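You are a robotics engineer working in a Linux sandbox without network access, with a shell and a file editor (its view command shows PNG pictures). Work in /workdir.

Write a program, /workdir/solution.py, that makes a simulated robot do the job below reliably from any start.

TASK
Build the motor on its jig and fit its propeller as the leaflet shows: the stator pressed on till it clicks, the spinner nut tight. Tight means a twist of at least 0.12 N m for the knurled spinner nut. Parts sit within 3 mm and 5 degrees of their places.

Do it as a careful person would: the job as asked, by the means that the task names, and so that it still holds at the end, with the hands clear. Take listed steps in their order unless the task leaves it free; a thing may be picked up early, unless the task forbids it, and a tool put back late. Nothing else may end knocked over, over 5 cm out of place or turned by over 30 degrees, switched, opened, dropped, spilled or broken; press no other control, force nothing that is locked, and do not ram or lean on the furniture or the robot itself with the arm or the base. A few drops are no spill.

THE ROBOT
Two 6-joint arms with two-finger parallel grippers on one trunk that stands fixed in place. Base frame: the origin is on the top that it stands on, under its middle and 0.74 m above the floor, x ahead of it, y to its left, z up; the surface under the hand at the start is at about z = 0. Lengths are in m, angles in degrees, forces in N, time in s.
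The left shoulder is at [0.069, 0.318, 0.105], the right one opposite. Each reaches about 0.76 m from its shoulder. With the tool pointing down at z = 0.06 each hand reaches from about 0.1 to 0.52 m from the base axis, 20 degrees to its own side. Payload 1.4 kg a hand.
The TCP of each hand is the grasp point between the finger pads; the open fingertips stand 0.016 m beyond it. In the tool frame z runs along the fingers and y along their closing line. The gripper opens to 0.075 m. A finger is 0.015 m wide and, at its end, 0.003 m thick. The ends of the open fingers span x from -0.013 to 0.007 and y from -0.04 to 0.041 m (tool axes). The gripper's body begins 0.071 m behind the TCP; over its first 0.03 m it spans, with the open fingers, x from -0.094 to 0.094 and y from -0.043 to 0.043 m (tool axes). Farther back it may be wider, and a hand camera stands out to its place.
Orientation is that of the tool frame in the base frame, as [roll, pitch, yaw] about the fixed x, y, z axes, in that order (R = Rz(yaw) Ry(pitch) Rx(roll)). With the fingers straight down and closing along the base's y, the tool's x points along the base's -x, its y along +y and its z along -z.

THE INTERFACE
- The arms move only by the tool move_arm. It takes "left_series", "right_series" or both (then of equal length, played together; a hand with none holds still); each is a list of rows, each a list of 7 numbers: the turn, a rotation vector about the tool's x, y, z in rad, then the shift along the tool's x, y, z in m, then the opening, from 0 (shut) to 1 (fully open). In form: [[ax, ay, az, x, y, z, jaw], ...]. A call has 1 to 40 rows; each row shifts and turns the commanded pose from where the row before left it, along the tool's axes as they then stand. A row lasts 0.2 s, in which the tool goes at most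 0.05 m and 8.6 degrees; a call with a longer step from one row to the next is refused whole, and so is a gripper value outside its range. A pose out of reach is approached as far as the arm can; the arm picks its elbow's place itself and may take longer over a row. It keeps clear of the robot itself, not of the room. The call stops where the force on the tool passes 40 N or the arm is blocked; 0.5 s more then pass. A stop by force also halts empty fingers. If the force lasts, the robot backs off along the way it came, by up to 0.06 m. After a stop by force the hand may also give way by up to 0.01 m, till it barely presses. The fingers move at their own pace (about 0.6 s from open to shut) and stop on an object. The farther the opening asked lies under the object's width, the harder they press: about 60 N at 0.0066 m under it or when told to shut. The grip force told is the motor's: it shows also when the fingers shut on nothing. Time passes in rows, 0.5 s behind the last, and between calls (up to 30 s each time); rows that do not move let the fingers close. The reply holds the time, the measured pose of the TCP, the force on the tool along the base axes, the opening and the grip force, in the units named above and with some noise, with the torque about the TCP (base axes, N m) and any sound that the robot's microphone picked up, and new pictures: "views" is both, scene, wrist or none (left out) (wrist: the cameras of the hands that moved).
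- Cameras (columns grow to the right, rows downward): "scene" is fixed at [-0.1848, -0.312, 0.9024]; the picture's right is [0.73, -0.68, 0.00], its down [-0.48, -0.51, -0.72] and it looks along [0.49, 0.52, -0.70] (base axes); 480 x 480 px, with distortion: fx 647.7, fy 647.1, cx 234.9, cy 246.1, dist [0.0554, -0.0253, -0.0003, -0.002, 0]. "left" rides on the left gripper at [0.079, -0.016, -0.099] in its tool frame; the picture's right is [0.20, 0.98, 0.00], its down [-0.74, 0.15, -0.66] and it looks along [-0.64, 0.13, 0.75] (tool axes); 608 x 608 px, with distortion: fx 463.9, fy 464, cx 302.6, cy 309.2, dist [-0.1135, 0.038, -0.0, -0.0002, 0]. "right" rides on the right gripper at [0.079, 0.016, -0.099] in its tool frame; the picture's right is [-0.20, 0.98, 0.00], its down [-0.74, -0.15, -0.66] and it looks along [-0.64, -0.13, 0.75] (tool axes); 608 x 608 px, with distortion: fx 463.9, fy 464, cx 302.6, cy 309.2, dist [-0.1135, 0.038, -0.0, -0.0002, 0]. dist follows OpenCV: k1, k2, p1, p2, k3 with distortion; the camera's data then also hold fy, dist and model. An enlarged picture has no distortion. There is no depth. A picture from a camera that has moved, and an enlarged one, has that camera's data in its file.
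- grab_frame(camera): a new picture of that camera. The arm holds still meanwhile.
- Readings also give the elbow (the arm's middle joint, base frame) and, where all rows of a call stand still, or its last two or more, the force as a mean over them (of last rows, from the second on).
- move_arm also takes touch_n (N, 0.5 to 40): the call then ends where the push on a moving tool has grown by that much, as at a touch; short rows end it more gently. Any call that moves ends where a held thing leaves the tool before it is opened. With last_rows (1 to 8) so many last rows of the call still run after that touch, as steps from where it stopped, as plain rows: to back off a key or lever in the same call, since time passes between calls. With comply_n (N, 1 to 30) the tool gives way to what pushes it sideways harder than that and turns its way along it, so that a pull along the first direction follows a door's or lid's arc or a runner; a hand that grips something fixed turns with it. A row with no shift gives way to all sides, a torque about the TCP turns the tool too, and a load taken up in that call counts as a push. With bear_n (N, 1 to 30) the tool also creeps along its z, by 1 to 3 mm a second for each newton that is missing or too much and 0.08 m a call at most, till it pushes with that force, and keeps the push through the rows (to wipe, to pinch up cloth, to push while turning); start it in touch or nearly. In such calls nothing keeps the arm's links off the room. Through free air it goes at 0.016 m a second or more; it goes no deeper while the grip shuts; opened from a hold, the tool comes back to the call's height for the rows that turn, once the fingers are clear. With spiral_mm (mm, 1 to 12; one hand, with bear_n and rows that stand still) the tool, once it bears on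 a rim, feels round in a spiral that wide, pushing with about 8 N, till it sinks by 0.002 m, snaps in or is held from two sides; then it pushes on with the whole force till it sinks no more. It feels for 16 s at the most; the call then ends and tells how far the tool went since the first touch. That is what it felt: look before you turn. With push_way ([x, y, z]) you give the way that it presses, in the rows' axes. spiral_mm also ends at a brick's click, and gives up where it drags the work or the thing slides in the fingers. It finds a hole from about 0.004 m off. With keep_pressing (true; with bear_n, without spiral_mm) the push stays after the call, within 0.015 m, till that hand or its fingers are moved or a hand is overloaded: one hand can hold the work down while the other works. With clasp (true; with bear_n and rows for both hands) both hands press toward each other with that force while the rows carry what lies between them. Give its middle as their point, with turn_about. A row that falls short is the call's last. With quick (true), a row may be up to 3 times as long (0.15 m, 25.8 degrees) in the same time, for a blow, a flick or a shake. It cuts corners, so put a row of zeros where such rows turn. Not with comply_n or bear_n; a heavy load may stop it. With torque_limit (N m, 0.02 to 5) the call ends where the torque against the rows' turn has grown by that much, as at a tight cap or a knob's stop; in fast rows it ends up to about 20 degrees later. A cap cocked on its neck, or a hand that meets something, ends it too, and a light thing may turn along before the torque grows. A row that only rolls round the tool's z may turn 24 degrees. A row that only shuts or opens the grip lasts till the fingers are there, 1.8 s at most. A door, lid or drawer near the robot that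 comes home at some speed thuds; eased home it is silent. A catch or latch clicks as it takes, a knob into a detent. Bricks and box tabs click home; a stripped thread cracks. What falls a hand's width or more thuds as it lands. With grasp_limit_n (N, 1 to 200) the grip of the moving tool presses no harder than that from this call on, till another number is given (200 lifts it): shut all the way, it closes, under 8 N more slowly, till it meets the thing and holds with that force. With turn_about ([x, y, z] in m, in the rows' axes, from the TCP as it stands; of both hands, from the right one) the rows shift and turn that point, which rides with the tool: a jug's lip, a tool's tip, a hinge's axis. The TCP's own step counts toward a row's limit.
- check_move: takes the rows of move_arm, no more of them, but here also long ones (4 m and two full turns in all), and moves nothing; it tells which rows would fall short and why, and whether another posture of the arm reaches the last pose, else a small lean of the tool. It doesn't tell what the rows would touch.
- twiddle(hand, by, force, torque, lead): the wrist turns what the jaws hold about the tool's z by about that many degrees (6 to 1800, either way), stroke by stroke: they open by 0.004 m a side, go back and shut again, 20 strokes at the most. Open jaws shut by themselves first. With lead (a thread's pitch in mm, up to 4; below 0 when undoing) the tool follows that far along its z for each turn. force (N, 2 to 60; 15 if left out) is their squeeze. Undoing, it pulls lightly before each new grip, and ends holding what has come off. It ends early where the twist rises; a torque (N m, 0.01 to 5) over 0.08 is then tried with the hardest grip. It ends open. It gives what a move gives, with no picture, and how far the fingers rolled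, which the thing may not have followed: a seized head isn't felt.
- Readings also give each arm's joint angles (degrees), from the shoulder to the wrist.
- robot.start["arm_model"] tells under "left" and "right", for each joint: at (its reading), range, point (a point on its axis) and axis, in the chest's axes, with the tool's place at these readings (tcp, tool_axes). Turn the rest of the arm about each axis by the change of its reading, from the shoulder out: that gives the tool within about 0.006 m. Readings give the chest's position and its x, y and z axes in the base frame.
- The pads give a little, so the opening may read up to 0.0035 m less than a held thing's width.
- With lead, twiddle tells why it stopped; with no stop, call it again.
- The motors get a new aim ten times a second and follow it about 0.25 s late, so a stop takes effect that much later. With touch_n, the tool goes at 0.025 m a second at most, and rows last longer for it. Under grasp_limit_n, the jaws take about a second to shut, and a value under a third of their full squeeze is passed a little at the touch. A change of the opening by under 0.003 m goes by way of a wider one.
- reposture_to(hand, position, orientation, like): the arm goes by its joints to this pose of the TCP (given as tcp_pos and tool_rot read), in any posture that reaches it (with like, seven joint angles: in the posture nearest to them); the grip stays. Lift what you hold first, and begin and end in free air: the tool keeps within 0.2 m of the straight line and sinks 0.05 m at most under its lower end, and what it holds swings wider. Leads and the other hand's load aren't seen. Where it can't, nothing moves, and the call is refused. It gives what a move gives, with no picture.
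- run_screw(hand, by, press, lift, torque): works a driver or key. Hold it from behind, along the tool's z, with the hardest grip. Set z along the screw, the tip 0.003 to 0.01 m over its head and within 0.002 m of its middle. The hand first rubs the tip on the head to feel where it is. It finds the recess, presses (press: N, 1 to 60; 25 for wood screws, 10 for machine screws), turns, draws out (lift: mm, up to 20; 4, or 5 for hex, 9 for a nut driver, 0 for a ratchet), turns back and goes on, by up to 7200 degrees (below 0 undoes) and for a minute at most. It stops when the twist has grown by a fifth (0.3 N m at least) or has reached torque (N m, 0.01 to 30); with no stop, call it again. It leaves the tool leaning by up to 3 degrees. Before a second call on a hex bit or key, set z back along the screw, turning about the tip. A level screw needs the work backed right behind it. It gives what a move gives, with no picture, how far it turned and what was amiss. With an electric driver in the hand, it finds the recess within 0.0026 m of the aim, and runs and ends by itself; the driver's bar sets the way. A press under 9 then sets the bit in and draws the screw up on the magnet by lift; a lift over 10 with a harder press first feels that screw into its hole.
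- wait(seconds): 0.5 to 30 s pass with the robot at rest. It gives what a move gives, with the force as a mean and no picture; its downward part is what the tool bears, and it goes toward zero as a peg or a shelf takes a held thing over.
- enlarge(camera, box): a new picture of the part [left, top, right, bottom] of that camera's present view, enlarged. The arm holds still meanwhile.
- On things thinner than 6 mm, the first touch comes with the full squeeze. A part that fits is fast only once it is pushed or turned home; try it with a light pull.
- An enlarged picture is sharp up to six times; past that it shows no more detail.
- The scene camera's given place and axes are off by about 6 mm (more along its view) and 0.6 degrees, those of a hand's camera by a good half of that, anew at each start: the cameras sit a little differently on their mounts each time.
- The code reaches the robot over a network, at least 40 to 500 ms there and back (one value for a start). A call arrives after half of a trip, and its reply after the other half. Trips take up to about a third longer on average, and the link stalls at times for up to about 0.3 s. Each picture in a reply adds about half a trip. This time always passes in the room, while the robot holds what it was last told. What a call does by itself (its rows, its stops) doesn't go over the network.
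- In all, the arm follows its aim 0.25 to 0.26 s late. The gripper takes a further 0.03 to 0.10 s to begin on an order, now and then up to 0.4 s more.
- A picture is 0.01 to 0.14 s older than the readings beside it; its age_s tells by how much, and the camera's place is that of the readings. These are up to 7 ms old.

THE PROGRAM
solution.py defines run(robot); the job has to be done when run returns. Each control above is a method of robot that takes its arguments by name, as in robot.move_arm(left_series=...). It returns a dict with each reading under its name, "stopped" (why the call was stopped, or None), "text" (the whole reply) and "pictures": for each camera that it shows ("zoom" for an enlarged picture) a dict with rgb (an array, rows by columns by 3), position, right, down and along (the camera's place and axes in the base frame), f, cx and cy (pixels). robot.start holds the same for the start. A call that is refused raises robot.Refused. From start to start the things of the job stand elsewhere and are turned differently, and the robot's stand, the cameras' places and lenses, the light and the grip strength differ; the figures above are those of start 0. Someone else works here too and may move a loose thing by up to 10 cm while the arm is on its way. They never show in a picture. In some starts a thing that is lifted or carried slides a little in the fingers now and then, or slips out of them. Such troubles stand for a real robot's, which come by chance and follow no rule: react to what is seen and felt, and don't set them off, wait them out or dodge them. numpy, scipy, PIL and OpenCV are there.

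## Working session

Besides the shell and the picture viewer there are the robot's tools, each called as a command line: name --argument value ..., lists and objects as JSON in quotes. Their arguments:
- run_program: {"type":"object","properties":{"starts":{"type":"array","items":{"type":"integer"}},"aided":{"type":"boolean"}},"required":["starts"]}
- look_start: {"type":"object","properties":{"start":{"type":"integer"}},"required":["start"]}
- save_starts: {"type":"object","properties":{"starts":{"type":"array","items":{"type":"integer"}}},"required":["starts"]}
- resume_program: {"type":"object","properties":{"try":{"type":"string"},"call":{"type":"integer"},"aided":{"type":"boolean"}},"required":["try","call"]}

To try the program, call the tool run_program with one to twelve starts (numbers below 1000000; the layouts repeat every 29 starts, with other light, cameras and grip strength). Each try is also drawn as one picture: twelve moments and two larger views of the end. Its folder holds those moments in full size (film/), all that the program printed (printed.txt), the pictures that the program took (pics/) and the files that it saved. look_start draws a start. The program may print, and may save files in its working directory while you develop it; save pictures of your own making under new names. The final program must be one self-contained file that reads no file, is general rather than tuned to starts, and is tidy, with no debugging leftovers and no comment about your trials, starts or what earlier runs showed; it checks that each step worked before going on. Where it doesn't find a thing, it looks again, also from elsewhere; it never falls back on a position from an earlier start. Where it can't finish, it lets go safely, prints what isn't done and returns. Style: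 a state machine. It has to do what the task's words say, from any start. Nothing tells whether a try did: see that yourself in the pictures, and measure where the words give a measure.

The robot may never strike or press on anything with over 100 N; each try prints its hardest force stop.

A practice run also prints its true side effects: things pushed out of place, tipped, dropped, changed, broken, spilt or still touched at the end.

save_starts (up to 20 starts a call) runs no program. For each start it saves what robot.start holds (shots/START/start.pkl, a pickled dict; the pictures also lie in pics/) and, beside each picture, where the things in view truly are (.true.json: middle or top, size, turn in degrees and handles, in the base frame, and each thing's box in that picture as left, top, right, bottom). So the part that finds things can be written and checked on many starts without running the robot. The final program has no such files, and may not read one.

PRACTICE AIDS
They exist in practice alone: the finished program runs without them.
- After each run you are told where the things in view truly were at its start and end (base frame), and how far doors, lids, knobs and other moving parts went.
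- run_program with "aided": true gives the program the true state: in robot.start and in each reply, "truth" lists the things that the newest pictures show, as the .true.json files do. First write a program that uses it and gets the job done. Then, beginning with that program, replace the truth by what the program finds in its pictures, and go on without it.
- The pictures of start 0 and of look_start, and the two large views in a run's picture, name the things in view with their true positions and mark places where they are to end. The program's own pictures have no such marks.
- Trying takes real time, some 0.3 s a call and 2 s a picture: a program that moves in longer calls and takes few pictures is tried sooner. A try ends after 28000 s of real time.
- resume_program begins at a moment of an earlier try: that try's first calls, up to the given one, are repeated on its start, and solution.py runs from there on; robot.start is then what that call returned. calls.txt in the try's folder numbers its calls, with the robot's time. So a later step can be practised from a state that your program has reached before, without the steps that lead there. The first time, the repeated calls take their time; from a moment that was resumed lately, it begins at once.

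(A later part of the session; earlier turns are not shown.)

```bash
cd /workdir; ls runs | tail -12; grep NEGRESULT runs/041_*/out.txt | cut -c1-160 | head -60; wc -l src/*.py
```

```text
040_start72
040_start76
040_start85
040_start99
041_start77
041_start78
041_start79
041_start80
041_start81
041_start82
041_start83
041_start84
runs/041_start77/out.txt: 241.4 NEGRESULT bearing False
runs/041_start77/out.txt: 247.3 NEGRESULT bearing False
runs/041_start77/out.txt: 298.2 NEGRESULT brass spacer True
runs/041_start77/out.txt: 303.8 NEGRESULT brass spacer True
runs/041_start77/out.txt: 352.5 NEGRESULT bearing False
runs/041_start77/out.txt: 357.7 NEGRESULT bearing False
runs/041_start77/out.txt: 405.1 NEGRESULT stator False
runs/041_start77/out.txt: 410.6 NEGRESULT stator False
runs/041_start77/out.txt: 482.7 NEGRESULT rotor bell False
runs/041_start77/out.txt: 489.4 NEGRESULT rotor bell False
runs/041_start77/out.txt: 578.9 NEGRESULT propeller True
runs/041_start77/out.txt: 585.5 NEGRESULT propeller True
runs/041_start77/out.txt: 648.6 NEGRESULT red washer False
runs/041_start77/out.txt: 655.5 NEGRESULT red washer False
runs/041_start77/out.txt: 718.3 NEGRESULT spinner nut False
runs/041_start77/out.txt: 724.4 NEGRESULT spinner nut False
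runs/041_start78/out.txt: 221.9 NEGRESULT bearing False
runs/041_start78/out.txt: 227.5 NEGRESULT bearing False
runs/041_start78/out.txt: 286.7 NEGRESULT brass spacer False
runs/041_start78/out.txt: 291.6 NEGRESULT brass spacer False
runs/041_start78/out.txt: 334.7 NEGRESULT bearing False
runs/041_start78/out.txt: 339.1 NEGRESULT bearing False
runs/041_start78/out.txt: 391.8 NEGRESULT stator False
runs/041_start78/out.txt: 396.9 NEGRESULT stator False
runs/041_start78/out.txt: 449.9 NEGRESULT rotor bell False
runs/041_start78/out.txt: 456.4 NEGRESULT rotor bell False
runs/041_start78/out.txt: 505.2 NEGRESULT propeller True
runs/041_start78/out.txt: 510.8 NEGRESULT propeller True
runs/041_start78/out.txt: 566.3 NEGRESULT red washer False
runs/041_start78/out.txt: 572.2 NEGRESULT red washer False
runs/041_start78/out.txt: 627.6 NEGRESULT spinner nut False
runs/041_start78/out.txt: 632.3 NEGRESULT spinner nut False
runs/041_start79/out.txt: 137.3 NEGRESULT bearing False
runs/041_start79/out.txt: 142.7 NEGRESULT bearing False
runs/041_start79/out.txt: 238.1 NEGRESULT brass spacer False
runs/041_start79/out.txt: 243.1 NEGRESULT brass spacer False
runs/041_start79/out.txt: 332.8 NEGRESULT bearing False
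runs/041_start79/out.txt: 337.4 NEGRESULT bearing False
runs/041_start79/out.txt: 431.2 NEGRESULT stator False
runs/041_start79/out.txt: 436.2 NEGRESULT stator False
runs/041_start79/out.txt: 481.8 NEGRESULT rotor bell False
runs/041_start79/out.txt: 487.7 NEGRESULT rotor bell False
runs/041_start79/out.txt: 544.6 NEGRESULT propeller False
runs/041_start79/out.txt: 550.0 NEGRESULT propeller False
runs/041_start79/out.txt: 607.6 NEGRESULT red washer False
runs/041_start79/out.txt: 613.4 NEGRESULT red washer False
runs/041_start79/out.txt: 701.2 NEGRESULT spinner nut False
runs/041_start79/out.txt: 706.0 NEGRESULT spinner nut False
runs/041_start80/out.txt: 151.8 NEGRESULT bearing False
runs/041_start80/out.txt: 156.9 NEGRESULT bearing False
runs/041_start80/out.txt: 208.6 NEGRESULT brass spacer False
runs/041_start80/out.txt: 213.5 NEGRESULT brass spacer False
runs/041_start80/out.txt: 262.6 NEGRESULT bearing False
runs/041_start80/out.txt: 267.7 NEGRESULT bearing False
runs/041_start80/out.txt: 349.3 NEGRESULT stator False
runs/041_start80/out.txt: 354.0 NEGRESULT stator False
runs/041_start80/out.txt: 424.6 NEGRESULT rotor bell False
runs/041_start80/out.txt: 430.6 NEGRESULT rotor bell False
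runs/041_start80/out.txt: 484.9 NEGRESULT propeller True
runs/041_start80/out.txt: 491.3 NEGRESULT propeller True
   147 src/a_geom.py
   454 src/b_vision.py
   245 src/c_shapes.py
   299 src/d_arm.py
   164 src/e_bench.py
   349 src/f_plan.py
   829 src/g_job.py
  2487 total
```

```bash
cd /workdir; cat src/f_plan.py
```

```text
# ---------------------------------------------------------------- choosing poses and routes

CRUISE = 0.075
REACH_MARGIN = 3

# Ways to look at a point: the hand's turn, its lean outward and sideways, the point's place
# across the picture, and its distance as a share of the one asked for.
VIEWS = np.array(list(product(np.arange(-100, 101, 20) * DEG, np.arange(-30, 70, 5) * DEG, np.arange(-30, 31, 15) * DEG,
                              (-0.25, 0.0, 0.25), (0.8, 1.0, 1.3))))

# Holding the bell: how far the fingers point down, their tips' height, and how far short of the axis they end.
BRACE_DIP, BRACE_HEIGHT, BRACE_SHORT = 28 * DEG, 0.055, 0.007


def cheapest(options, what):
    """The best of some (cost, ...) options, without its cost."""
    cost, *best = min(options, key=lambda option: option[0], default=(np.inf,))
    if not np.isfinite(cost):
        raise Trouble(f'there is no {what}')
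    return best[0] if len(best) == 1 else best


def gap_to_blades(hub, place):
    """How far a place is from the line of the propeller's blades, as seen from above."""
    x, y, _ = carry(inverse(upright(*hub[:3, 3], heading(hub))), place)
    return np.hypot(x, max(abs(y) - BLADE[-1][0] * MM, 0))


def on_bell(axis, yaw, away=0.0):
    """The pose of a hand that comes along yaw to grip the bell's side, while it still is that far away."""
    tips = UP * BRACE_HEIGHT - level_way(yaw - heading(axis)) * (BRACE_SHORT + away)
    return axis @ tipped(tips, fingers_down(yaw - heading(axis), np.pi / 2 - BRACE_DIP))


class Planner:
    """Poses and routes that are within reach and keep clear of what is known."""

    def __init__(self, arms):
        self.arms, self.bench = arms, Bench(doubt=0.036)
        self.jig, self.motor = None, []
        self.visited, self.grasps_tried, self.braces_tried, self.shyness = [], [], [], 0.0

    def other(self, arm):
        return self.arms[1 - self.arms.index(arm)]

    def furniture(self):
        """Pairs of a solid and the distance to keep from it."""
        return [(MAST, 0.025 + self.shyness)] + ([(self.bench.leaflet, 0.035)] if self.bench.leaflet else [])

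    def walls(self, arm, at_once=False):
        """The furniture and the other arm: where it will be parked, or where it is if there will be no parking it first."""
        other = self.other(arm)
        tool = other.tool if other.parked or at_once else self.berth(other)
        return self.furniture() + [(solid, 0.025 + self.shyness) for solid in other.solids(tool)]

    def obstacles(self, arm, spare=None, at_once=False):
        """The walls, the jig and the parts; the parts that stand at spare are left out."""
        found = self.walls(arm, at_once)
        things = [(seen.kind, seen.frame) for seen in self.bench.sightings if seen.merit > 0.35]
        if self.jig is not None:
            found.append((Hull(carry(self.jig, np.array(list(product((-60, 60), (-60, 60), (-9, 8)))) * MM) / MM), 0.006))
            found.append((Barrel(42, 0, 41, at=self.jig[:2, 3] / MM), 0.006))
            things += [(kind, self.jig @ frame) for kind, frame in self.motor]
        for kind, frame in things:
            if kind is not JIG and (spare is None or apart(frame[:3, 3], spare) > 0.015):
                found.append((Hull(carry(frame, kind.skin) / MM), 0.012))
        return found

    def crowding(self, arm, tool, obstacles):
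        """Zero in the clear, about one at a touch, and more beyond."""
        points = np.vstack(arm.hand(tool) + arm.limbs(tool)[2])
        gaps = [solid.gap(points).min() / margin for solid, margin in obstacles]
        gaps.append((arm.gap_to_itself(tool) - self.shyness / 2) / 0.009)
        gaps.append((0.07 - self.bench.beyond_fence(points).max()) / 0.04)
        return float(np.sum(np.maximum(1 - np.array(gaps), 0) ** 2))

    # -- routes

    def aloft(self, arm, tool, height, inward=0.0):
        """The nearest pose over the tool's with all of the hand and its load that high."""
        out = level_way(arm.azimuth(tool[:3, 3]))
        for pull, lean in product(inward + np.arange(0, 0.3, 0.025), np.arange(0, 41, 4) * DEG):
            there = shifted(swung(tool, tool[:3, 3], np.cross(out, UP) * lean), -out * pull)
            there = shifted(there, UP * max(height - arm.lowest(there), 0))
            if arm.slack(there) > REACH_MARGIN:
                return there
        return arm.raised(arm.polar(tool)[0], roll=np.clip(arm.polar(tool)[5], -1.9, 1.9))

    def route(self, arm, goal):
        """Poses to pass through on the way to the goal."""
        start, obstacles = arm.tool, self.obstacles(arm, at_once=True)
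        routes = [[], [arm.raised(arm.polar(end)[0], roll=arm.polar(end)[5]) for end in (start, goal)]]
        for height, inward in product(CRUISE + np.array([0.005, 0.04, 0.08]), (0.0, 0.07, 0.14)):
            over = [self.aloft(arm, end, height) for end in (start, goal)]
            drawn = [self.aloft(arm, end, height, inward) for end in (start, goal) if inward]
            routes.append([over[0], *drawn, over[1]])
        options = []
        for stops in routes:
            ends = [start, *stops, goal]
            poses = [there for a, b in zip(ends, ends[1:]) for there in arm.way(a, b, 0.03)]
            cost = 0.02 * len(poses)
            for there in poses:
                away = min(apart(there[:3, 3], end[:3, 3]) for end in (start, goal))
                low = min(CRUISE - arm.lowest(there), 2 * (away - 0.01))
                cost += self.crowding(arm, there, obstacles) + (max(low, 0) / 0.015) ** 2 + max(1 - arm.slack(there), 0) / 2
                if options and cost > min(option[0] for option in options):
                    break
            options.append((cost, stops))
        return cheapest(options, 'route')

    def travel(self, arm, goal):
        stride = 0.025 if arm.held else 0.035
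        stops = self.route(arm, goal)
        if stops:
            arm.move(*(stop for stop in stops for _ in range(2)), stride=stride)
        arm.settle(goal, stride)
        if np.linalg.norm(arm.tool[:3, 3] - goal[:3, 3]) > 0.03:
            raise Blocked(f'the {arm.side} arm does not get to where it should')

    def berth(self, arm):
        """The raised pose in which the arm waits while the other works."""
        options = []
        for turn in range(-40, 51, 10):
            tool = arm.raised(turn * DEG * arm.outward)
            over_jig = 0.0 if self.jig is None else max(0.2 - apart(tool[:3, 3], self.jig[:3, 3]), 0)
            options.append((self.crowding(arm, tool, self.furniture()) + abs(turn - 20) / 400 + over_jig, tool))
        return cheapest(options, 'place to park')

    def park(self, arm):
        if not arm.parked:
            self.travel(arm, self.berth(arm))
            arm.parked = True

    # -- places to look from

    def next_view(self, focus, radius):
        """The arm and the raised pose that show most of what is not yet searched about the focus."""
        reach = np.min([apart(COARSE, arm.base) for arm in self.arms], axis=0)
        need = (1 - self.bench.searched) * (0.15 + np.exp(-(apart(COARSE, focus) / radius) ** 2))
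        need *= (reach > 0.06) & ((reach < 0.54) | (apart(COARSE, focus) < radius / 2)) & (COARSE[:, 0] > -0.12)
        need *= np.where(self.bench.beyond_fence(COARSE) < 0.1, 1.0, 0.3)
        options = []
        for arm in self.arms:
            obstacles, now = self.obstacles(arm), arm.polar(arm.tool)
            arm.lens.frame = arm.mount
            plain = arm.lens.in_plain_sight([(gripper(round(FULL_OPENING / MM)), pose())], 32)
            for choice in product(range(-120, 121, 15), (32, 20, 5) if self.bench.leaflet else (32,), (-112, 0, 112)):
                tool = arm.raised(*np.array(choice) * DEG)
                if (arm, choice) not in self.visited and self.crowding(arm, tool, obstacles) < 0.1:
                    arm.lens.frame = tool @ arm.mount
                    effort = 1 + 0.12 * abs(choice[0] * DEG - now[0]) + 0.06 * abs(choice[2] * DEG - now[5]) + 0.2 * arm.parked
                    options.append((-need @ self.bench.coverage(arm.lens, plain) / effort, arm, choice, tool))
        arm, choice, tool = cheapest(options, 'place left to look from')
        self.visited.append((arm, choice))
        return arm, tool

    def viewpoint(self, arm, point, distance, turn=0.0):
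        """The cost of the best pose, turned about that far, whose camera shows the point clear of the fingers; and that pose."""
        out, obstacles = level_way(arm.azimuth(point)), self.obstacles(arm)
        screens = [solid for solid, _ in self.walls(arm)]
        if self.motor and apart(point, self.jig[:3, 3]) > 0.03:
            screens += [Hull(carry(self.jig @ frame, kind.skin) / MM) for kind, frame in self.motor]
        yaw, lean, sway, across, share = VIEWS.T
        leaning = Rotation.from_rotvec(np.outer(lean, np.cross(out, UP)) + np.outer(sway, out))
        axes = (leaning * Rotation.from_rotvec(np.outer(yaw, UP))).as_matrix() @ fingers_down(arm.azimuth(point))
        sights = np.einsum('nij,nj->ni', axes, unit(np.outer(across, (0, 1, 0)) + (-np.sin(24 * DEG), 0, np.cos(24 * DEG))))
        eyes = point - sights * (distance * share)[:, None]
        costs = 1.5 * np.abs(yaw - turn) + np.abs(lean) + np.arccos(-sights[:, 2]) ** 2
        costs += 2 * np.abs(sway) + 3 * np.abs(across) + 4 * np.abs(share - 1)
        best = (np.inf, None)
        for index in np.argsort(costs):
            if costs[index] >= best[0]:
                break
            tool = pose(eyes[index] - axes[index] @ (arm.mount[:3, 3] * (1, 0, 1)), axes[index])
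            if arm.slack(tool) > REACH_MARGIN:
                cost = costs[index] + 10 * self.crowding(arm, tool, obstacles) + max(0.06 - arm.lowest(tool), 0) / 0.005
                if cost < best[0]:
                    hidden = [solid.hides(point + 0.02 * OCTAHEDRON, eyes[index]) for solid in (*screens, arm.upper_arm(tool))]
                    cost += 9 * np.any(hidden, axis=0).mean()
                best = min(best, (cost, tool), key=lambda option: option[0])
        return best

    # -- places to take hold and to let go

    def fitting(self, arm, kind, hold, obstacles):
        """The cost and the yaw of the best pose from which a part held like that can be fitted."""
        azimuth, options = arm.azimuth(self.jig[:3, 3]), [(np.inf, 0.0)]
        point = carry(self.jig, (0, 0, kind.mouth + 0.014))
        yaws = azimuth + np.arange(-100, 101, 10) * DEG
        if kind is FOOT:
            square = azimuth + wrap(heading(self.jig) - heading(holding(hold, point, azimuth) @ hold), np.pi / 2)
            yaws = square + np.array([-1, 0, 1]) * np.pi / 2
        for yaw in yaws:
            tool = holding(hold, point, yaw)
            if arm.slack(tool) > REACH_MARGIN:
                turn = abs(yaw - azimuth - (50 * DEG if kind is NUT else 0))
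                covered = [max(1 - gap_to_blades(tool @ hold, seen.place) / 0.09, 0) for seen in self.bench.sightings
                           if kind is PROPELLER and seen.kind in (WASHER, NUT)]
                options.append((3 * self.crowding(arm, tool, obstacles) + 0.15 * turn + 1 / arm.slack(tool) + sum(covered), yaw))
        return min(options)

    def grasp_way(self, kind, frame):
        """The direction, if any, across which the fingers have to close on a part."""
        if kind is PROPELLER:
            return heading(frame) + np.pi / 2
        if tilt_of(frame) > 20 * DEG:
            return np.arctan2(frame[1, 2], frame[0, 2])
        return self.bench.strip_way(frame[:3, 3]) if kind in RINGS else None

    def grasp(self, arm, kind, frame, to_fit):
        """The cost and the tool's axes of the best grasp; to_fit asks that it also serves at the jig.

        The hand's lean is counted from the part's own axis if the part leans.
        """
        point, along = carry(frame, (0, 0, kind.tips)), self.grasp_way(kind, frame)
        azimuth, obstacles = arm.azimuth(point), self.obstacles(arm, spare=point)
        slope = turn_between(UP, frame[:3, 2]) if tilt_of(frame) > LEANING else np.eye(3)
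        yaws = azimuth + np.arange(-110, 111, 10) * DEG
        if along is not None:
            yaws = along + np.add.outer((0, np.pi), np.array([-15, -8, 0, 8, 15]) * DEG).ravel()
        tried = [yaw for other, place, yaw in self.grasps_tried if other is arm and apart(place, point) < 0.015]
        best = (np.inf, None)
        most = 90 if tilt_of(frame) > LYING else 36
        for lean in sorted(np.arange(-most, most + 1, 3) * DEG, key=abs):
            base = 2 * abs(lean) + (self.fitness(arm, kind, lean) if to_fit else 0.0)
            for yaw in yaws:
                tool = tipped(point, slope @ fingers_down(yaw, lean))
                cost = base + (0.1 * abs(wrap(yaw - azimuth)) if along is None else abs(wrap(yaw - along, np.pi)))
                cost += 3 * abs(tool[2, 1]) + sum(0.7 + 1.5 * np.exp(-(wrap(yaw - old) / (25 * DEG)) ** 2) for old in tried)
                slack = min(arm.slack(tool), arm.slack(shifted(tool, UP * 0.022))) if cost < best[0] else 0
                if slack > REACH_MARGIN:
                    cost += self.squeeze(arm, kind, tool, obstacles) + self.scraping(arm, tool) + 1 / slack
                    best = min(best, (cost, tool[:3, :3]), key=lambda option: option[0])
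        return best

    def squeeze(self, arm, kind, tool, obstacles):
        """The cost of the room that the hand lacks there, with its fingers shut on the part or open round it."""
        before, crowding = arm.opening, []
        for opening in (kind.width, min(kind.width + 0.02, FULL_OPENING)):
            arm.opening = opening
            crowding.append(self.crowding(arm, tool, obstacles))
        tips = arm.hand(tool)[0]
        arm.opening = before
        return 5 * max(crowding) + 0.5 * (1 - self.bench.bare[cell_of(tips)].mean())

    def scraping(self, arm, tool):
        """The cost of a leaning hand's palm or camera coming near the bench, the more so where that is not bare."""
        _, fingers, *body = arm.hand(tool)[:5]
        body = np.vstack(body)
        room = min(fingers[:, 2].min() / 0.014, (body[:, 2] / np.where(self.bench.bare[cell_of(body)], 0.02, 0.03)).min())
        return 5 * max(1 - room, 0) ** 2 if room > 0 else np.inf

    def fitness(self, arm, kind, lean):
        """The cost of fitting a part that was grasped with that lean."""
        if abs(lean) > kind.lean + 1e-6:
            return np.inf
        hold = inverse(tipped(UP * kind.tips, fingers_down(0, lean)))
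        cost, _ = self.fitting(arm, BELL if kind is FOOT else kind, hold, [])
        return cost + 1 - np.ptp(self.stroke(arm, lean, [])) / np.pi if kind is NUT else cost

    def resting_place(self, arm, builder):
        """A pose that stands the held part on bare mat where the builder can take it well.

        A part that is held very askew may be left tilted by so little that it tips upright.
        """
        room, obstacles, best = self.bench.room(), self.obstacles(arm), (np.inf, None)
        places = CELLS[::4, ::4].reshape(-1, 3)
        places = places[(np.abs(apart(places, builder.base) - 0.3) < 0.1) & (np.abs(apart(places, arm.base) - 0.33) < 0.16)]
        costs = 30 * np.maximum(arm.held.radius + 0.05 - room[cell_of(places)], 0) + 2 * np.abs(apart(places, builder.base) - 0.3)
        costs += 0.7 * apart(places, arm.tool[:3, 3])
        tilts = np.arange(0, max(skew_of(arm.hold) - 22 * DEG, DEG), 6 * DEG)
        for index, turn, tilt in product(np.argsort(costs)[:120], np.arange(-100, 101, 20) * DEG, tilts):
            place, cost = places[index], costs[index] + 0.1 * abs(turn) + 2 * tilt + 3 * (tilt > 40 * DEG)
            if cost < best[0]:
                tool = holding(arm.hold, place, arm.azimuth(place) + turn)
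                tool = swung(tool, place, unit(np.cross(UP, tool[:3, 2])) * tilt)
                tips, *_, part = arm.hand(tool)
                tool = shifted(tool, -UP * np.vstack([tips, part])[:, 2].min())
                if min(arm.slack(tool), arm.slack(shifted(tool, UP * 0.025))) > REACH_MARGIN:
                    cost += np.maximum(0.02 - room[cell_of(carry(tool @ arm.hold, arm.held.skin))], 0).max() / 0.01
                    cost += 3 * self.crowding(arm, tool, obstacles) + self.scraping(arm, tool)
                    best = min(best, (cost, tool), key=lambda option: option[0])
        return cheapest([best], 'room to set the part down')

    def sweep(self, arm, hub):
        """Poses along which the shut fingers push a blade round."""
        walls, options = self.walls(arm), []
        for end, sense, lean in product((-1, 1), (-1, 1), np.array([0, 10, 20]) * DEG):
            ways = heading(hub) + end * np.pi / 2 + sense * np.arange(-40, 51, 10) * DEG
            axes = fingers_down(arm.azimuth(hub[:3, 3]), lean)
            tools = [tipped(hub[:3, 3] + 0.065 * level_way(way) - UP * 0.006, axes) for way in ways]
            if min(arm.slack(shifted(tool, UP * rise)) for tool in tools for rise in (0, 0.025)) > REACH_MARGIN:
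                options.append((sum(self.crowding(arm, tool, walls) for tool in tools) + lean, tools))
        return cheapest(options, 'way to push the blades aside')

    # -- turning the nut

    def on_nut(self, yaw, lean):
        return tipped(carry(self.jig, (0, 0, NUT.mouth + NUT.tips)), fingers_down(yaw, lean))

    def stroke(self, arm, lean, obstacles, middle=0.0, half=105 * DEG):
        """The first and the last yaw of the longest clockwise turn on the nut, within half of the middle one.

        The middle is counted from the way that the arm reaches out.
        """
        best, first = (0.0, 0.0), None
        for yaw in arm.azimuth(self.jig[:3, 3]) + middle + np.arange(half, -half - DEG, -5 * DEG):
            tool = self.on_nut(yaw, lean)
            if arm.slack(tool) > REACH_MARGIN and self.crowding(arm, tool, obstacles) < 0.25:
                first = yaw if first is None else first
                best = max(best, (first, yaw), key=np.ptp)
            else:
                first = None
        return best

    def free_stroke(self, arm):
        """The lean, the first and the last yaw for turning the nut while the other hand is away."""
        obstacles = self.obstacles(arm, spare=self.jig[:3, 3])
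        strokes = [(lean, *self.stroke(arm, lean, obstacles)) for lean in np.arange(0, 16, 3) * DEG]
        return cheapest([(last - first + 3 * lean, lean, first, last) for lean, first, last in strokes
                         if first - last > 40 * DEG], 'room to turn the nut')

    def strokes_beside(self, arm, yaw, solids):
        """Short strokes on the nut that lean away from a hand coming along yaw, with their costs."""
        for lean in np.array([-23, -28, -33]) * DEG:
            first, last = self.stroke(arm, lean, self.furniture(), wrap(yaw - arm.azimuth(self.jig[:3, 3])), 45 * DEG)
            yaws, costs = np.arange(first, last - DEG, -5 * DEG), []
            for there in yaws:
                tool = self.on_nut(there, lean)
                camera = arm.hand(tool)[3]
                gap = min(solid.gap(np.vstack([camera, camera + UP * 0.03])).min() for solid in solids)
                costs.append(4 * max(1 - gap / 0.055, 0) ** 2 + 1 / arm.slack(tool) + 0.3 * abs(wrap(there - yaw)) - 2 * lean)
            yield from ((max(costs[k:k + 6]), (lean, yaws[k], yaws[k + 5])) for k in range(len(yaws) - 5))

    def bracing(self, holder, builder):
        """The yaw along which one hand holds the bell, and the stroke that the other has room for beside it."""
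        axis, room, walls, options = self.jig[:3, 3], self.bench.room(), self.walls(holder), []
        for turn in np.arange(-60, 61, 10) * DEG:
            yaw = holder.azimuth(axis) + turn
            tools = [on_bell(self.jig, yaw, away) for away in (0.0, 0.05)]
            if min(holder.slack(tool) for tool in tools) > REACH_MARGIN:
                cluttered = np.mean([room[cell_of(holder.hand(tool)[3])] < 0.01 for tool in tools])
                cost = 3 * sum(self.crowding(holder, tool, walls) for tool in tools) + cluttered + abs(turn)
                cost += 0.6 * sum(abs(old - yaw) < 5 * DEG for old in self.braces_tried)
                strokes = self.strokes_beside(builder, yaw, holder.solids(tools[0])[2:6])
                options += [(cost + more, yaw, stroke) for more, stroke in strokes]
        return cheapest(options, 'way to hold the bell')
```

```bash
cd /workdir; sed -n 1,430p src/g_job.py
```

```text
# ---------------------------------------------------------------- the job

TIGHTENING_TORQUE, LEAST_TORQUE = 0.21, 0.17
RUNNING_DOWN = 1550 * DEG
MOST_SETBACKS, MOST_VIEWS = 10, 30


class State(Enum):
    WAKE = auto()      # raise the hands and calibrate their cameras
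    SCOUT = auto()     # find the jig and the leaflet
    GAUGE = auto()     # calibrate the arms on the jig
    SURVEY = auto()    # find all the parts
    FIND = auto()      # search until the next part has been sighted
    INSPECT = auto()   # look at it closely and choose a grasp
    UNCOVER = auto()   # push aside a blade that stands over it
    GRASP = auto()
    RELAY = auto()     # set it down where the building arm can take it well
    FIT = auto()       # put it on the motor
    CHECK = auto()     # see that it is home
    SCREW = auto()     # one stroke of running the nut down
    BRACE = auto()     # hold the rotor with the other hand
    TIGHTEN = auto()   # one stroke of the nut against the held rotor
    ALIGN = auto()     # set the propeller as the leaflet shows it
    RECOVER = auto()   # free the hands after a setback
    FINISH = auto()
    DONE = auto()


def at_height(frame, height, eye):
    """A picture tells a thing's direction better than its distance: move it along the line of sight to that height."""
    line = frame[:3, 3] - eye
    return shifted(frame, line * (height - frame[2, 3]) / line[2])


class Job:
    """The state machine. Each state is the method of that name, and gives the next state."""

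    def __init__(self, robot):
        self.link = Link(robot)
        self.arms = [Arm(self.link, side) for side in ('left', 'right')]
        self.plan = Planner(self.arms)
        self.builder, self.helper = self.arms
        self.carrier, self.seen, self.axes, self.direct, self.offered = None, None, None, False, False
        self.pictures, self.focus, self.views, self.relays = [], None, 0, 0
        self.setbacks, self.resume, self.given_up, self.last_resorts = 0, None, False, 0
        self.blade_way, self.turned, self.way_out, self.stroke, self.strokes = None, 0.0, None, None, []
        self.clicked, self.tight, self.aligned = False, False, False

    def run(self):
        state = State.WAKE
        while state is not State.DONE:
            try:
                state = getattr(self, state.name.lower())()
            except Exception as trouble:
                state = self.setback(state, trouble)

    @property
    def bench(self):
        return self.plan.bench

    @property
    def step(self):
        """The part that is next, and its height when it is home."""
        return STEPS[min(len(self.plan.motor), len(STEPS) - 1)]

    # -- looking

    def go(self, arm, goal):
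        self.plan.park(self.plan.other(arm))
        self.plan.travel(arm, goal)

    def go_and_face(self, arm, point, distance, turn=0.0):
        self.go(arm, cheapest([self.plan.viewpoint(arm, point, distance, turn)], 'place to look from'))

    def look_about(self, arm, kinds):
        view = arm.look()
        self.bench.digest(view, arm.screens(), kinds)
        if self.pictures:
            self.pictures.append((arm, arm.read_pose(), view))
            view.maps.clear()
        jig = self.plan.jig if self.plan.jig is not None else getattr(self.bench.best(JIG), 'frame', None)
        if jig is not None:
            self.bench.find_leaflet(jig[:3, 3])
        if self.plan.motor:
            self.bench.forget(self.plan.jig[:3, 3], 0.02)

    def look_further(self, focus, radius, kinds):
        arm, tool = self.plan.next_view(focus, radius)
        arm.opening = FULL_OPENING
        self.go(arm, tool)
        self.look_about(arm, kinds)
        self.views += 1

    def wanted(self):
        return [kind for kind in PARTS if any(kind is part for part, _ in STEPS[len(self.plan.motor):])]

    def match(self, view, kind, guess, spread, screens, tilt=0.03):
        """The pose of a thing within spread of the guess, and how clearly it is there."""
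        shape, sure = kind.shape, kind.clear + 0.25
        slack = (0.006, 0.006, min(spread, 0.012), tilt, tilt, 0.05 if shape.symmetry else tilt)
        best = locate(view, shape, [guess], spread, slack, screens)
        if best[1] < sure and shape.symmetry:
            guesses = [guess @ upright(0, 0, 0, turn) for turn in wrap(shape.turns, shape.symmetry * DEG)]
            best = clearest([best, locate(view, shape, guesses, spread, slack, screens)])
        if best[1] < sure:
            again = fit([view], shape, best[0], slack, screens)
            best = again if again[1] > best[1] + 0.1 else best
        if best[1] < sure:
            start = swung(guess, guess[:3, 3], UP * (heading(best[0]) - heading(guess)))
            best = clearest([best, *kind.askew(view, start, spread, slack, screens)])
        return best[:2]

    @staticmethod
    def close_view(arm, kind, guess, spread):
        return arm.look_at(carry(guess, (0, 0, kind.height / 2)), np.hypot(kind.radius, kind.height / 2) + spread + 0.002)

    def sight(self, arm, kind, guess, spread, screens=(), tilt=0.03):
        """Measure a thing from an enlarged picture, looking wider if it is not clear at once."""
        for reach in (spread, max(2.5 * spread, 0.012)):
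            view = self.close_view(arm, kind, guess, reach)
            frame, support = self.match(view, kind, guess, reach, [*arm.screens(), *screens], tilt)
            if support > kind.clear - 0.1 * (tilt_of(frame) > LYING):
                return frame
        raise Trouble(f'the {kind.name} is not to be seen where it should be')

    def sight_blades(self, arm, guess, screens=()):
        """The propeller's pose, from a picture that takes in its blades."""
        view, shape = arm.look(), PROPELLER.outline
        guesses = [guess @ upright(0, 0, 0, turn) for turn in wrap(shape.turns, np.pi)]
        frame, support, _ = locate(view, shape, guesses, 0.005, (0.004, 0.004, 0.002, 0.03, 0.03, 0.05), [*arm.screens(), *screens])
        if support < 0.25:
            raise Trouble("the propeller's blades are not to be seen")
        return frame

    def motor_screens(self, without=None):
        """What the jig and the parts on it hide."""
        parts = [(kind.cover, self.plan.jig @ frame) for kind, frame in self.plan.motor if kind is not without]
        return parts if without is FOOT else parts + [(JIG.cover, self.plan.jig)]

    def sight_motor(self, arm, spread, screens=()):
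        """Measure the jig; gives its frame, moved over to the stud if the bell is on."""
        plan, parts = self.plan, dict(self.plan.motor)
        try:
            plan.jig = self.sight(arm, SEAT if parts else JIG, plan.jig, spread, [*self.motor_screens(FOOT), *screens], 0.02)
        except Trouble:
            if BELL not in parts:
                raise
            bell = self.sight(arm, BELL, plan.jig @ parts[BELL], spread, [*self.motor_screens(BELL), *screens])
            plan.jig = shifted(plan.jig, bell[:3, 3] - (plan.jig @ parts[BELL])[:3, 3])
        if BELL not in parts:
            return plan.jig
        guess = plan.jig @ parts[BELL]
        view = arm.look_at(carry(guess, (0, 0, 0.03)), 0.042)
        bell, support = self.match(view, BELL, guess, 0.002, [*arm.screens(), *self.motor_screens(BELL), *screens])
        if support < BELL.clear:
            return plan.jig
        self.remember(BELL, bell)
        return pose(carry(bell, (0, 0, BELL.height)) - plan.jig[:3, 2] * NUT.mouth, plan.jig[:3, :3])

    def remember(self, kind, frame):
        self.plan.motor = [(part, inverse(self.plan.jig) @ frame if part is kind else old) for part, old in self.plan.motor]

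    def sight_held(self, arm, screens=()):
        """Measure the held part, which may have slid or swung between the fingers."""
        if not arm.grips(arm.held):
            raise Trouble(f'the {arm.held.name} is no longer between the fingers')
        kind, frame, screens = arm.held, arm.tool @ arm.hold, [*arm.screens(), *screens]
        pivot, hinge, faint = carry(arm.tool, (0, 0, 0.012)), arm.tool[:3, 1], False
        swings = [swung(frame, pivot, hinge * angle * DEG) for angle in (-50, -36, -23, -11, 11, 23, 36, 50)]
        for guesses, spread, tilt in (([frame], 0.002, 0.03), ([frame], 0.008, 0.03), (swings, 0.005, 0.12)):
            view = self.close_view(arm, kind, frame, spread if len(guesses) == 1 else 0.01)
            found, support = clearest(self.match(view, kind, guess, spread, screens, tilt) for guess in guesses)
            if support > kind.clear + 0.12 * faint:
                arm.hold = inverse(arm.tool) @ found
                return found
            faint |= support > 0.6 * kind.clear and np.linalg.norm(found[:3, 3] - frame[:3, 3]) < 0.002
        if not faint:
            raise Trouble(f'the {kind.name} is not to be seen between the fingers')
        return frame

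    def compare(self, spread=0.003):
        """The frame of the motor's axis, and the held part's pose in it."""
        arm = self.builder
        part = self.sight_held(arm, self.motor_screens())
        axis = self.sight_motor(arm, spread, [(arm.held.cover, part)])
        return axis, inverse(axis) @ part

    # -- getting to know the bench

    def wake(self):
        scene = View(self.link.robot.start['pictures']['scene'])
        self.bench.digest(scene, [], [JIG], farthest=1.5)
        self.pictures = [(None, None, scene)]
        self.focus = self.bench.best(JIG).place if self.bench.best(JIG) else scene.on_plane(scene.centre, 0.0)
        for arm in self.arms:
            polar = to_polar(arm.base, arm.tool)
            high = arm.raised(polar[0], roll=polar[5])
            if arm.tool[2, 3] < 0.2:
                arm.move(from_polar(arm.base, polar + (0, -0.03, 0.05, -10 * DEG, 0, 0)), high)
            arm.move(high)
        for arm in self.arms:
            self.plan.park(arm)
            for turn in (-25, -45, 0):
                if arm.calibrate_camera():
                    break
                self.go(arm, arm.raised(turn * DEG * arm.outward, 20 * DEG))
            else:
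                raise Trouble(f'the {arm.side} camera does not show its fingertips clearly')
        self.bench.searched[:] = 0
        return State.SCOUT

    def scout(self):
        jig = self.bench.best(JIG)
        if jig and self.views >= 2 and (self.bench.leaflet or self.views >= 10):
            self.plan.jig = jig.frame
            self.builder, self.helper = sorted(self.arms, key=lambda arm: apart(arm.base, jig.place))
            return State.GAUGE
        if self.views >= 24:
            self.views = 0
            raise Trouble('the jig is not to be found')
        self.look_further(jig.place + (0.12, 0, 0) if jig else self.focus, 0.25, [JIG])
        return State.SCOUT

    def gauge(self):
        plan, looks = self.plan, []
        for arm, distance, turn in ((self.helper, 0.34, 80), (self.helper, 0.34, -80), (self.builder, 0.34, 80),
                                    (self.builder, 0.3, -80), (self.builder, 0.2, 0)):
            turn += (0, 40, -40)[self.setbacks % 3]
            self.go_and_face(arm, carry(plan.jig, (0, 0, 0.02)), distance, turn * DEG)
            self.bench.sightings = []
            self.look_about(arm, [JIG])
            if self.bench.best(JIG):
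                seen = self.sight(arm, JIG, self.bench.best(JIG).frame, 0.005, tilt=0.08)
                looks.append((arm, arm.read_pose(), inverse(arm.tool) @ seen))
                plan.jig = calibrate_arms(self.arms, looks, seen)
        if len(looks) < 4 or not self.bench.best(JIG):
            self.resume, self.views = State.SCOUT, 0
            raise Trouble('the jig is not to be seen from all sides')
        plan.jig = self.builder.tool @ looks[-1][2]
        leaflet, plan.bench = self.bench.leaflet, Bench(doubt=0.003)
        self.bench.leaflet = leaflet
        for arm, read, view in self.pictures:
            if arm:
                view.frame = arm.corrected(read) @ arm.mount
            self.bench.digest(view, [(gripper(round(FULL_OPENING / MM)), arm.corrected(read))] if arm else [], PARTS if arm else [])
            view.maps.clear()
        self.bench.find_leaflet(plan.jig[:3, 3])
        self.focus, self.views, self.setbacks, self.pictures = plan.jig[:3, 3], 0, 0, []
        return State.SURVEY

    def survey(self):
        sure = [seen.kind for seen in self.bench.sightings if seen.merit > 0.5]
        if all(kind in sure for kind in PARTS) or self.views >= 12:
            self.views = 0
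            return State.FIND
        self.look_further(self.focus, 0.35, PARTS)
        return State.SURVEY

    # -- fetching a part

    def find(self):
        kind, _ = self.step
        if self.views >= MOST_VIEWS:
            self.given_up = True
            raise Trouble(f'the {kind.name} is not to be found')
        self.seen = self.bench.best(kind)
        if self.seen and self.seen.merit > 0.48 - 0.025 * self.views:
            return State.INSPECT
        if self.views % 10 == 9:
            self.bench.mistakes, self.plan.visited = [], []
            self.bench.search_anew(self.focus)
            if self.offered:
                self.views += 1
                return State.CHECK
        self.bench.doubt = 0.003 if self.views < 6 else 0.02
        self.look_further(self.focus, 0.15 + 0.02 * self.views, self.wanted() if self.views < 6 else [kind])
        return State.FIND

    def choose_grasp(self, kind, frame, arms):
        """Straight to the jig if the building arm can; else the best grasp of any, to set the part down first."""
        options = []
        if self.builder in arms:
            options.append((*self.plan.grasp(self.builder, kind, frame, True), self.builder, True))
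        for arm in arms:
            cost, axes = self.plan.grasp(arm, kind, frame, False)
            options.append((cost + 2 + 3 * self.relays, axes, arm, False))
        self.axes, self.carrier, self.direct = cheapest(options, f'way to grasp the {kind.name}')

    def inspect(self):
        kind, expected = self.seen.kind, self.seen
        self.focus, turn = expected.place, (0, 60, -60)[(self.setbacks + len(self.bench.mistakes)) % 3] * DEG
        try:
            self.choose_grasp(kind, expected.frame, self.arms)
        except Trouble:
            self.carrier = min(self.arms, key=lambda arm: apart(arm.base, expected.place))
        options = []
        for arm in self.arms:
            arm.opening = FULL_OPENING
            cost, tool = self.plan.viewpoint(arm, expected.place + UP * kind.height / 2, 0.3 if kind is PROPELLER else 0.23, turn)
            options.append((cost + 4 * (arm is not self.carrier), arm, tool))
        try:
            arm, tool = cheapest(options, f'place to look at the {kind.name} from')
        except Trouble:
            return self.discard(expected)
        self.go(arm, tool)
        self.bench.sightings = [seen for seen in self.bench.sightings if seen is not expected]
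        self.look_about(arm, self.wanted())
        near = [seen.frame for seen in self.bench.sightings if seen.kind is kind and apart(seen.place, expected.place) < 0.035]
        try:
            frame = self.sight(arm, kind, near[0] if near else expected.frame, 0.01, self.motor_screens())
            if kind is PROPELLER:
                frame = upright(*frame[:3, 3], heading(self.sight_blades(arm, frame)))
        except Trouble:
            return self.discard(expected)
        if kind is PROPELLER and self.blade_way is None:
            self.blade_way = np.round((heading(frame) - heading(self.plan.jig)) / (np.pi / 2)) * np.pi / 2
        self.seen = Sighting(kind, frame, 1.0)
        self.bench.forget(self.seen.place, 0.015)
        self.bench.note(self.seen)
        if self.under_a_blade():
            return State.UNCOVER
        self.choose_grasp(kind, frame, self.arms)
        return State.GRASP

    def under_a_blade(self):
        hub = dict(self.plan.motor).get(PROPELLER)
        return hub is not None and gap_to_blades(self.plan.jig @ hub, self.seen.place) < 0.04

    def uncover(self):
        arm, plan = self.builder, self.plan
        self.look_down()
        if not self.under_a_blade():
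            return State.INSPECT
        arm.opening = 0.0
        tools = plan.sweep(arm, plan.jig @ dict(plan.motor)[PROPELLER])
        plan.travel(arm, plan.aloft(arm, tools[0], 0.1))
        arm.settle(tools[0], 0.008)
        arm.move(*tools[1:], stride=0.004)
        self.look_down()
        if self.under_a_blade():
            raise Trouble(f'a blade still stands over the {self.seen.kind.name}')
        return State.INSPECT

    def discard(self, sighting):
        """The part is not where it seemed to be: it has been moved, or it never was there."""
        self.bench.forget(sighting.place, 0.02)
        self.bench.mistakes.append(Sighting(sighting.kind, sighting.frame, min(sighting.merit, 0.55)))
        self.bench.search_anew(sighting.place)
        self.views += 1
        return State.FIND

    def close_on(self, arm, kind, frame, axes, measure):
        """Lower the open fingers round a thing that they are just over, and shut them; gives its pose."""
        aim = arm.aim
        for _ in range(3):
            skew = skew_of(inverse(pose(rotation=axes)) @ frame)
            sink = 0.6 * kind.radius * np.sin(skew) if kind in (*RINGS, NUT) and tilt_of(frame) > LEANING else 0.0
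            normal = frame[:3, 2] if tilt_of(frame) < LYING else UP
            goal = tipped(carry(frame, (0, 0, kind.tips + 0.003 * np.sin(skew))) - UP * sink, axes)
            if arm.tool[2, 3] > goal[2, 3] + 0.004:
                arm.move(shifted(goal, UP * 0.002), stride=0.008)
            arm.lower_to(goal[:3, 3], 0.3 * kind.leeway + 0.3 * MM, normal)
            before, frame = frame, measure(frame, 0.003, tilt=0.02)
            miss = arm.tool[:3, 3] - goal[:3, 3] + before[:3, 3] - frame[:3, 3]
            if np.hypot(miss[0], miss[1]) < 0.003 and abs(miss @ normal) < 0.6 * kind.leeway + 0.3 * MM:
                break
        if arm.aim is not aim:
            arm.ease()
        arm.set_jaws(0)
        if not arm.grips(kind):
            raise Trouble(f'the fingers did not close on the {kind.name}')
        return frame

    def come_over(self, arm, kind, frame, axes, measure):
        """Bring the open fingers to just over where they will grip; gives the thing's pose."""
        hover = self.plan.aloft(arm, tipped(carry(frame, (0, 0, kind.tips)), axes), frame[2, 3] + kind.height + 0.016)
        self.plan.travel(arm, hover)
        frame = measure(frame, 0.008)
        arm.settle(tipped(carry(frame, (0, 0, kind.tips)) + UP * (min(kind.height, 0.02) - kind.tips + 0.007), axes), 0.02)
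        return measure(frame, 0.003)

    def grasp(self):
        arm, kind = self.carrier, self.seen.kind
        self.plan.grasps_tried.append((arm, self.seen.place, facing(self.axes)))
        self.plan.park(self.plan.other(arm))
        arm.opening = min(kind.width + 0.02, FULL_OPENING)
        measure = partial(self.sight, arm, kind, screens=self.motor_screens())
        frame = self.come_over(arm, kind, self.seen.frame, self.axes, measure)
        for last in (False, False, True):
            frame = self.close_on(arm, kind, frame, self.axes, measure)
            hold = pinched(kind, inverse(arm.tool) @ frame)
            frame = arm.tool @ hold
            if last or tilt_of(frame) > LEANING or abs(carry(inverse(hold), (0, 0, FINGERTIP))[2] - kind.tips) < kind.leeway:
                break
            arm.set_jaws(kind.width + 0.02)
        arm.held, arm.hold = kind, hold
        if not arm.lift():
            arm.held = None
            raise Trouble(f'the {kind.name} does not come free')
        self.bench.forget(frame[:3, 3], 0.02)
        frame = self.sight_held(arm)
        if LEANING < tilt_of(frame) < LYING:
            arm.move(self.plan.aloft(arm, holding(arm.hold, frame[:3, 3] + UP * 0.02, facing(arm.tool)), 0.0), stride=0.01)
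        self.plan.grasps_tried.pop()
        self.views = 0
        return State.FIT if self.direct and self.held_well(arm) else State.RELAY

    def let_go(self, arm, rise):
        spare = 0.007 if arm.held in (BEARING, SPACER) else 0.016
        arm.relax()
        arm.set_jaws(arm.reading('grip_width') + spare)
        arm.held = None
        arm.move(self.plan.aloft(arm, arm.tool, arm.lowest(arm.tool) + rise), stride=0.015)

    def set_down(self, arm):
        """Stand the held part on bare mat, looking at the place first."""
        kind, goal = arm.held, None
        for _ in range(3):
            before, goal = goal, self.plan.resting_place(arm, self.builder)
            if before is not None and apart(before[:3, 3], goal[:3, 3]) < 0.03:
                break
            self.go(arm, self.plan.aloft(arm, goal, CRUISE))
            try:
                self.sight_held(arm)
            except Trouble:
                if not arm.grips(kind):
                    raise
            view = arm.look()
```

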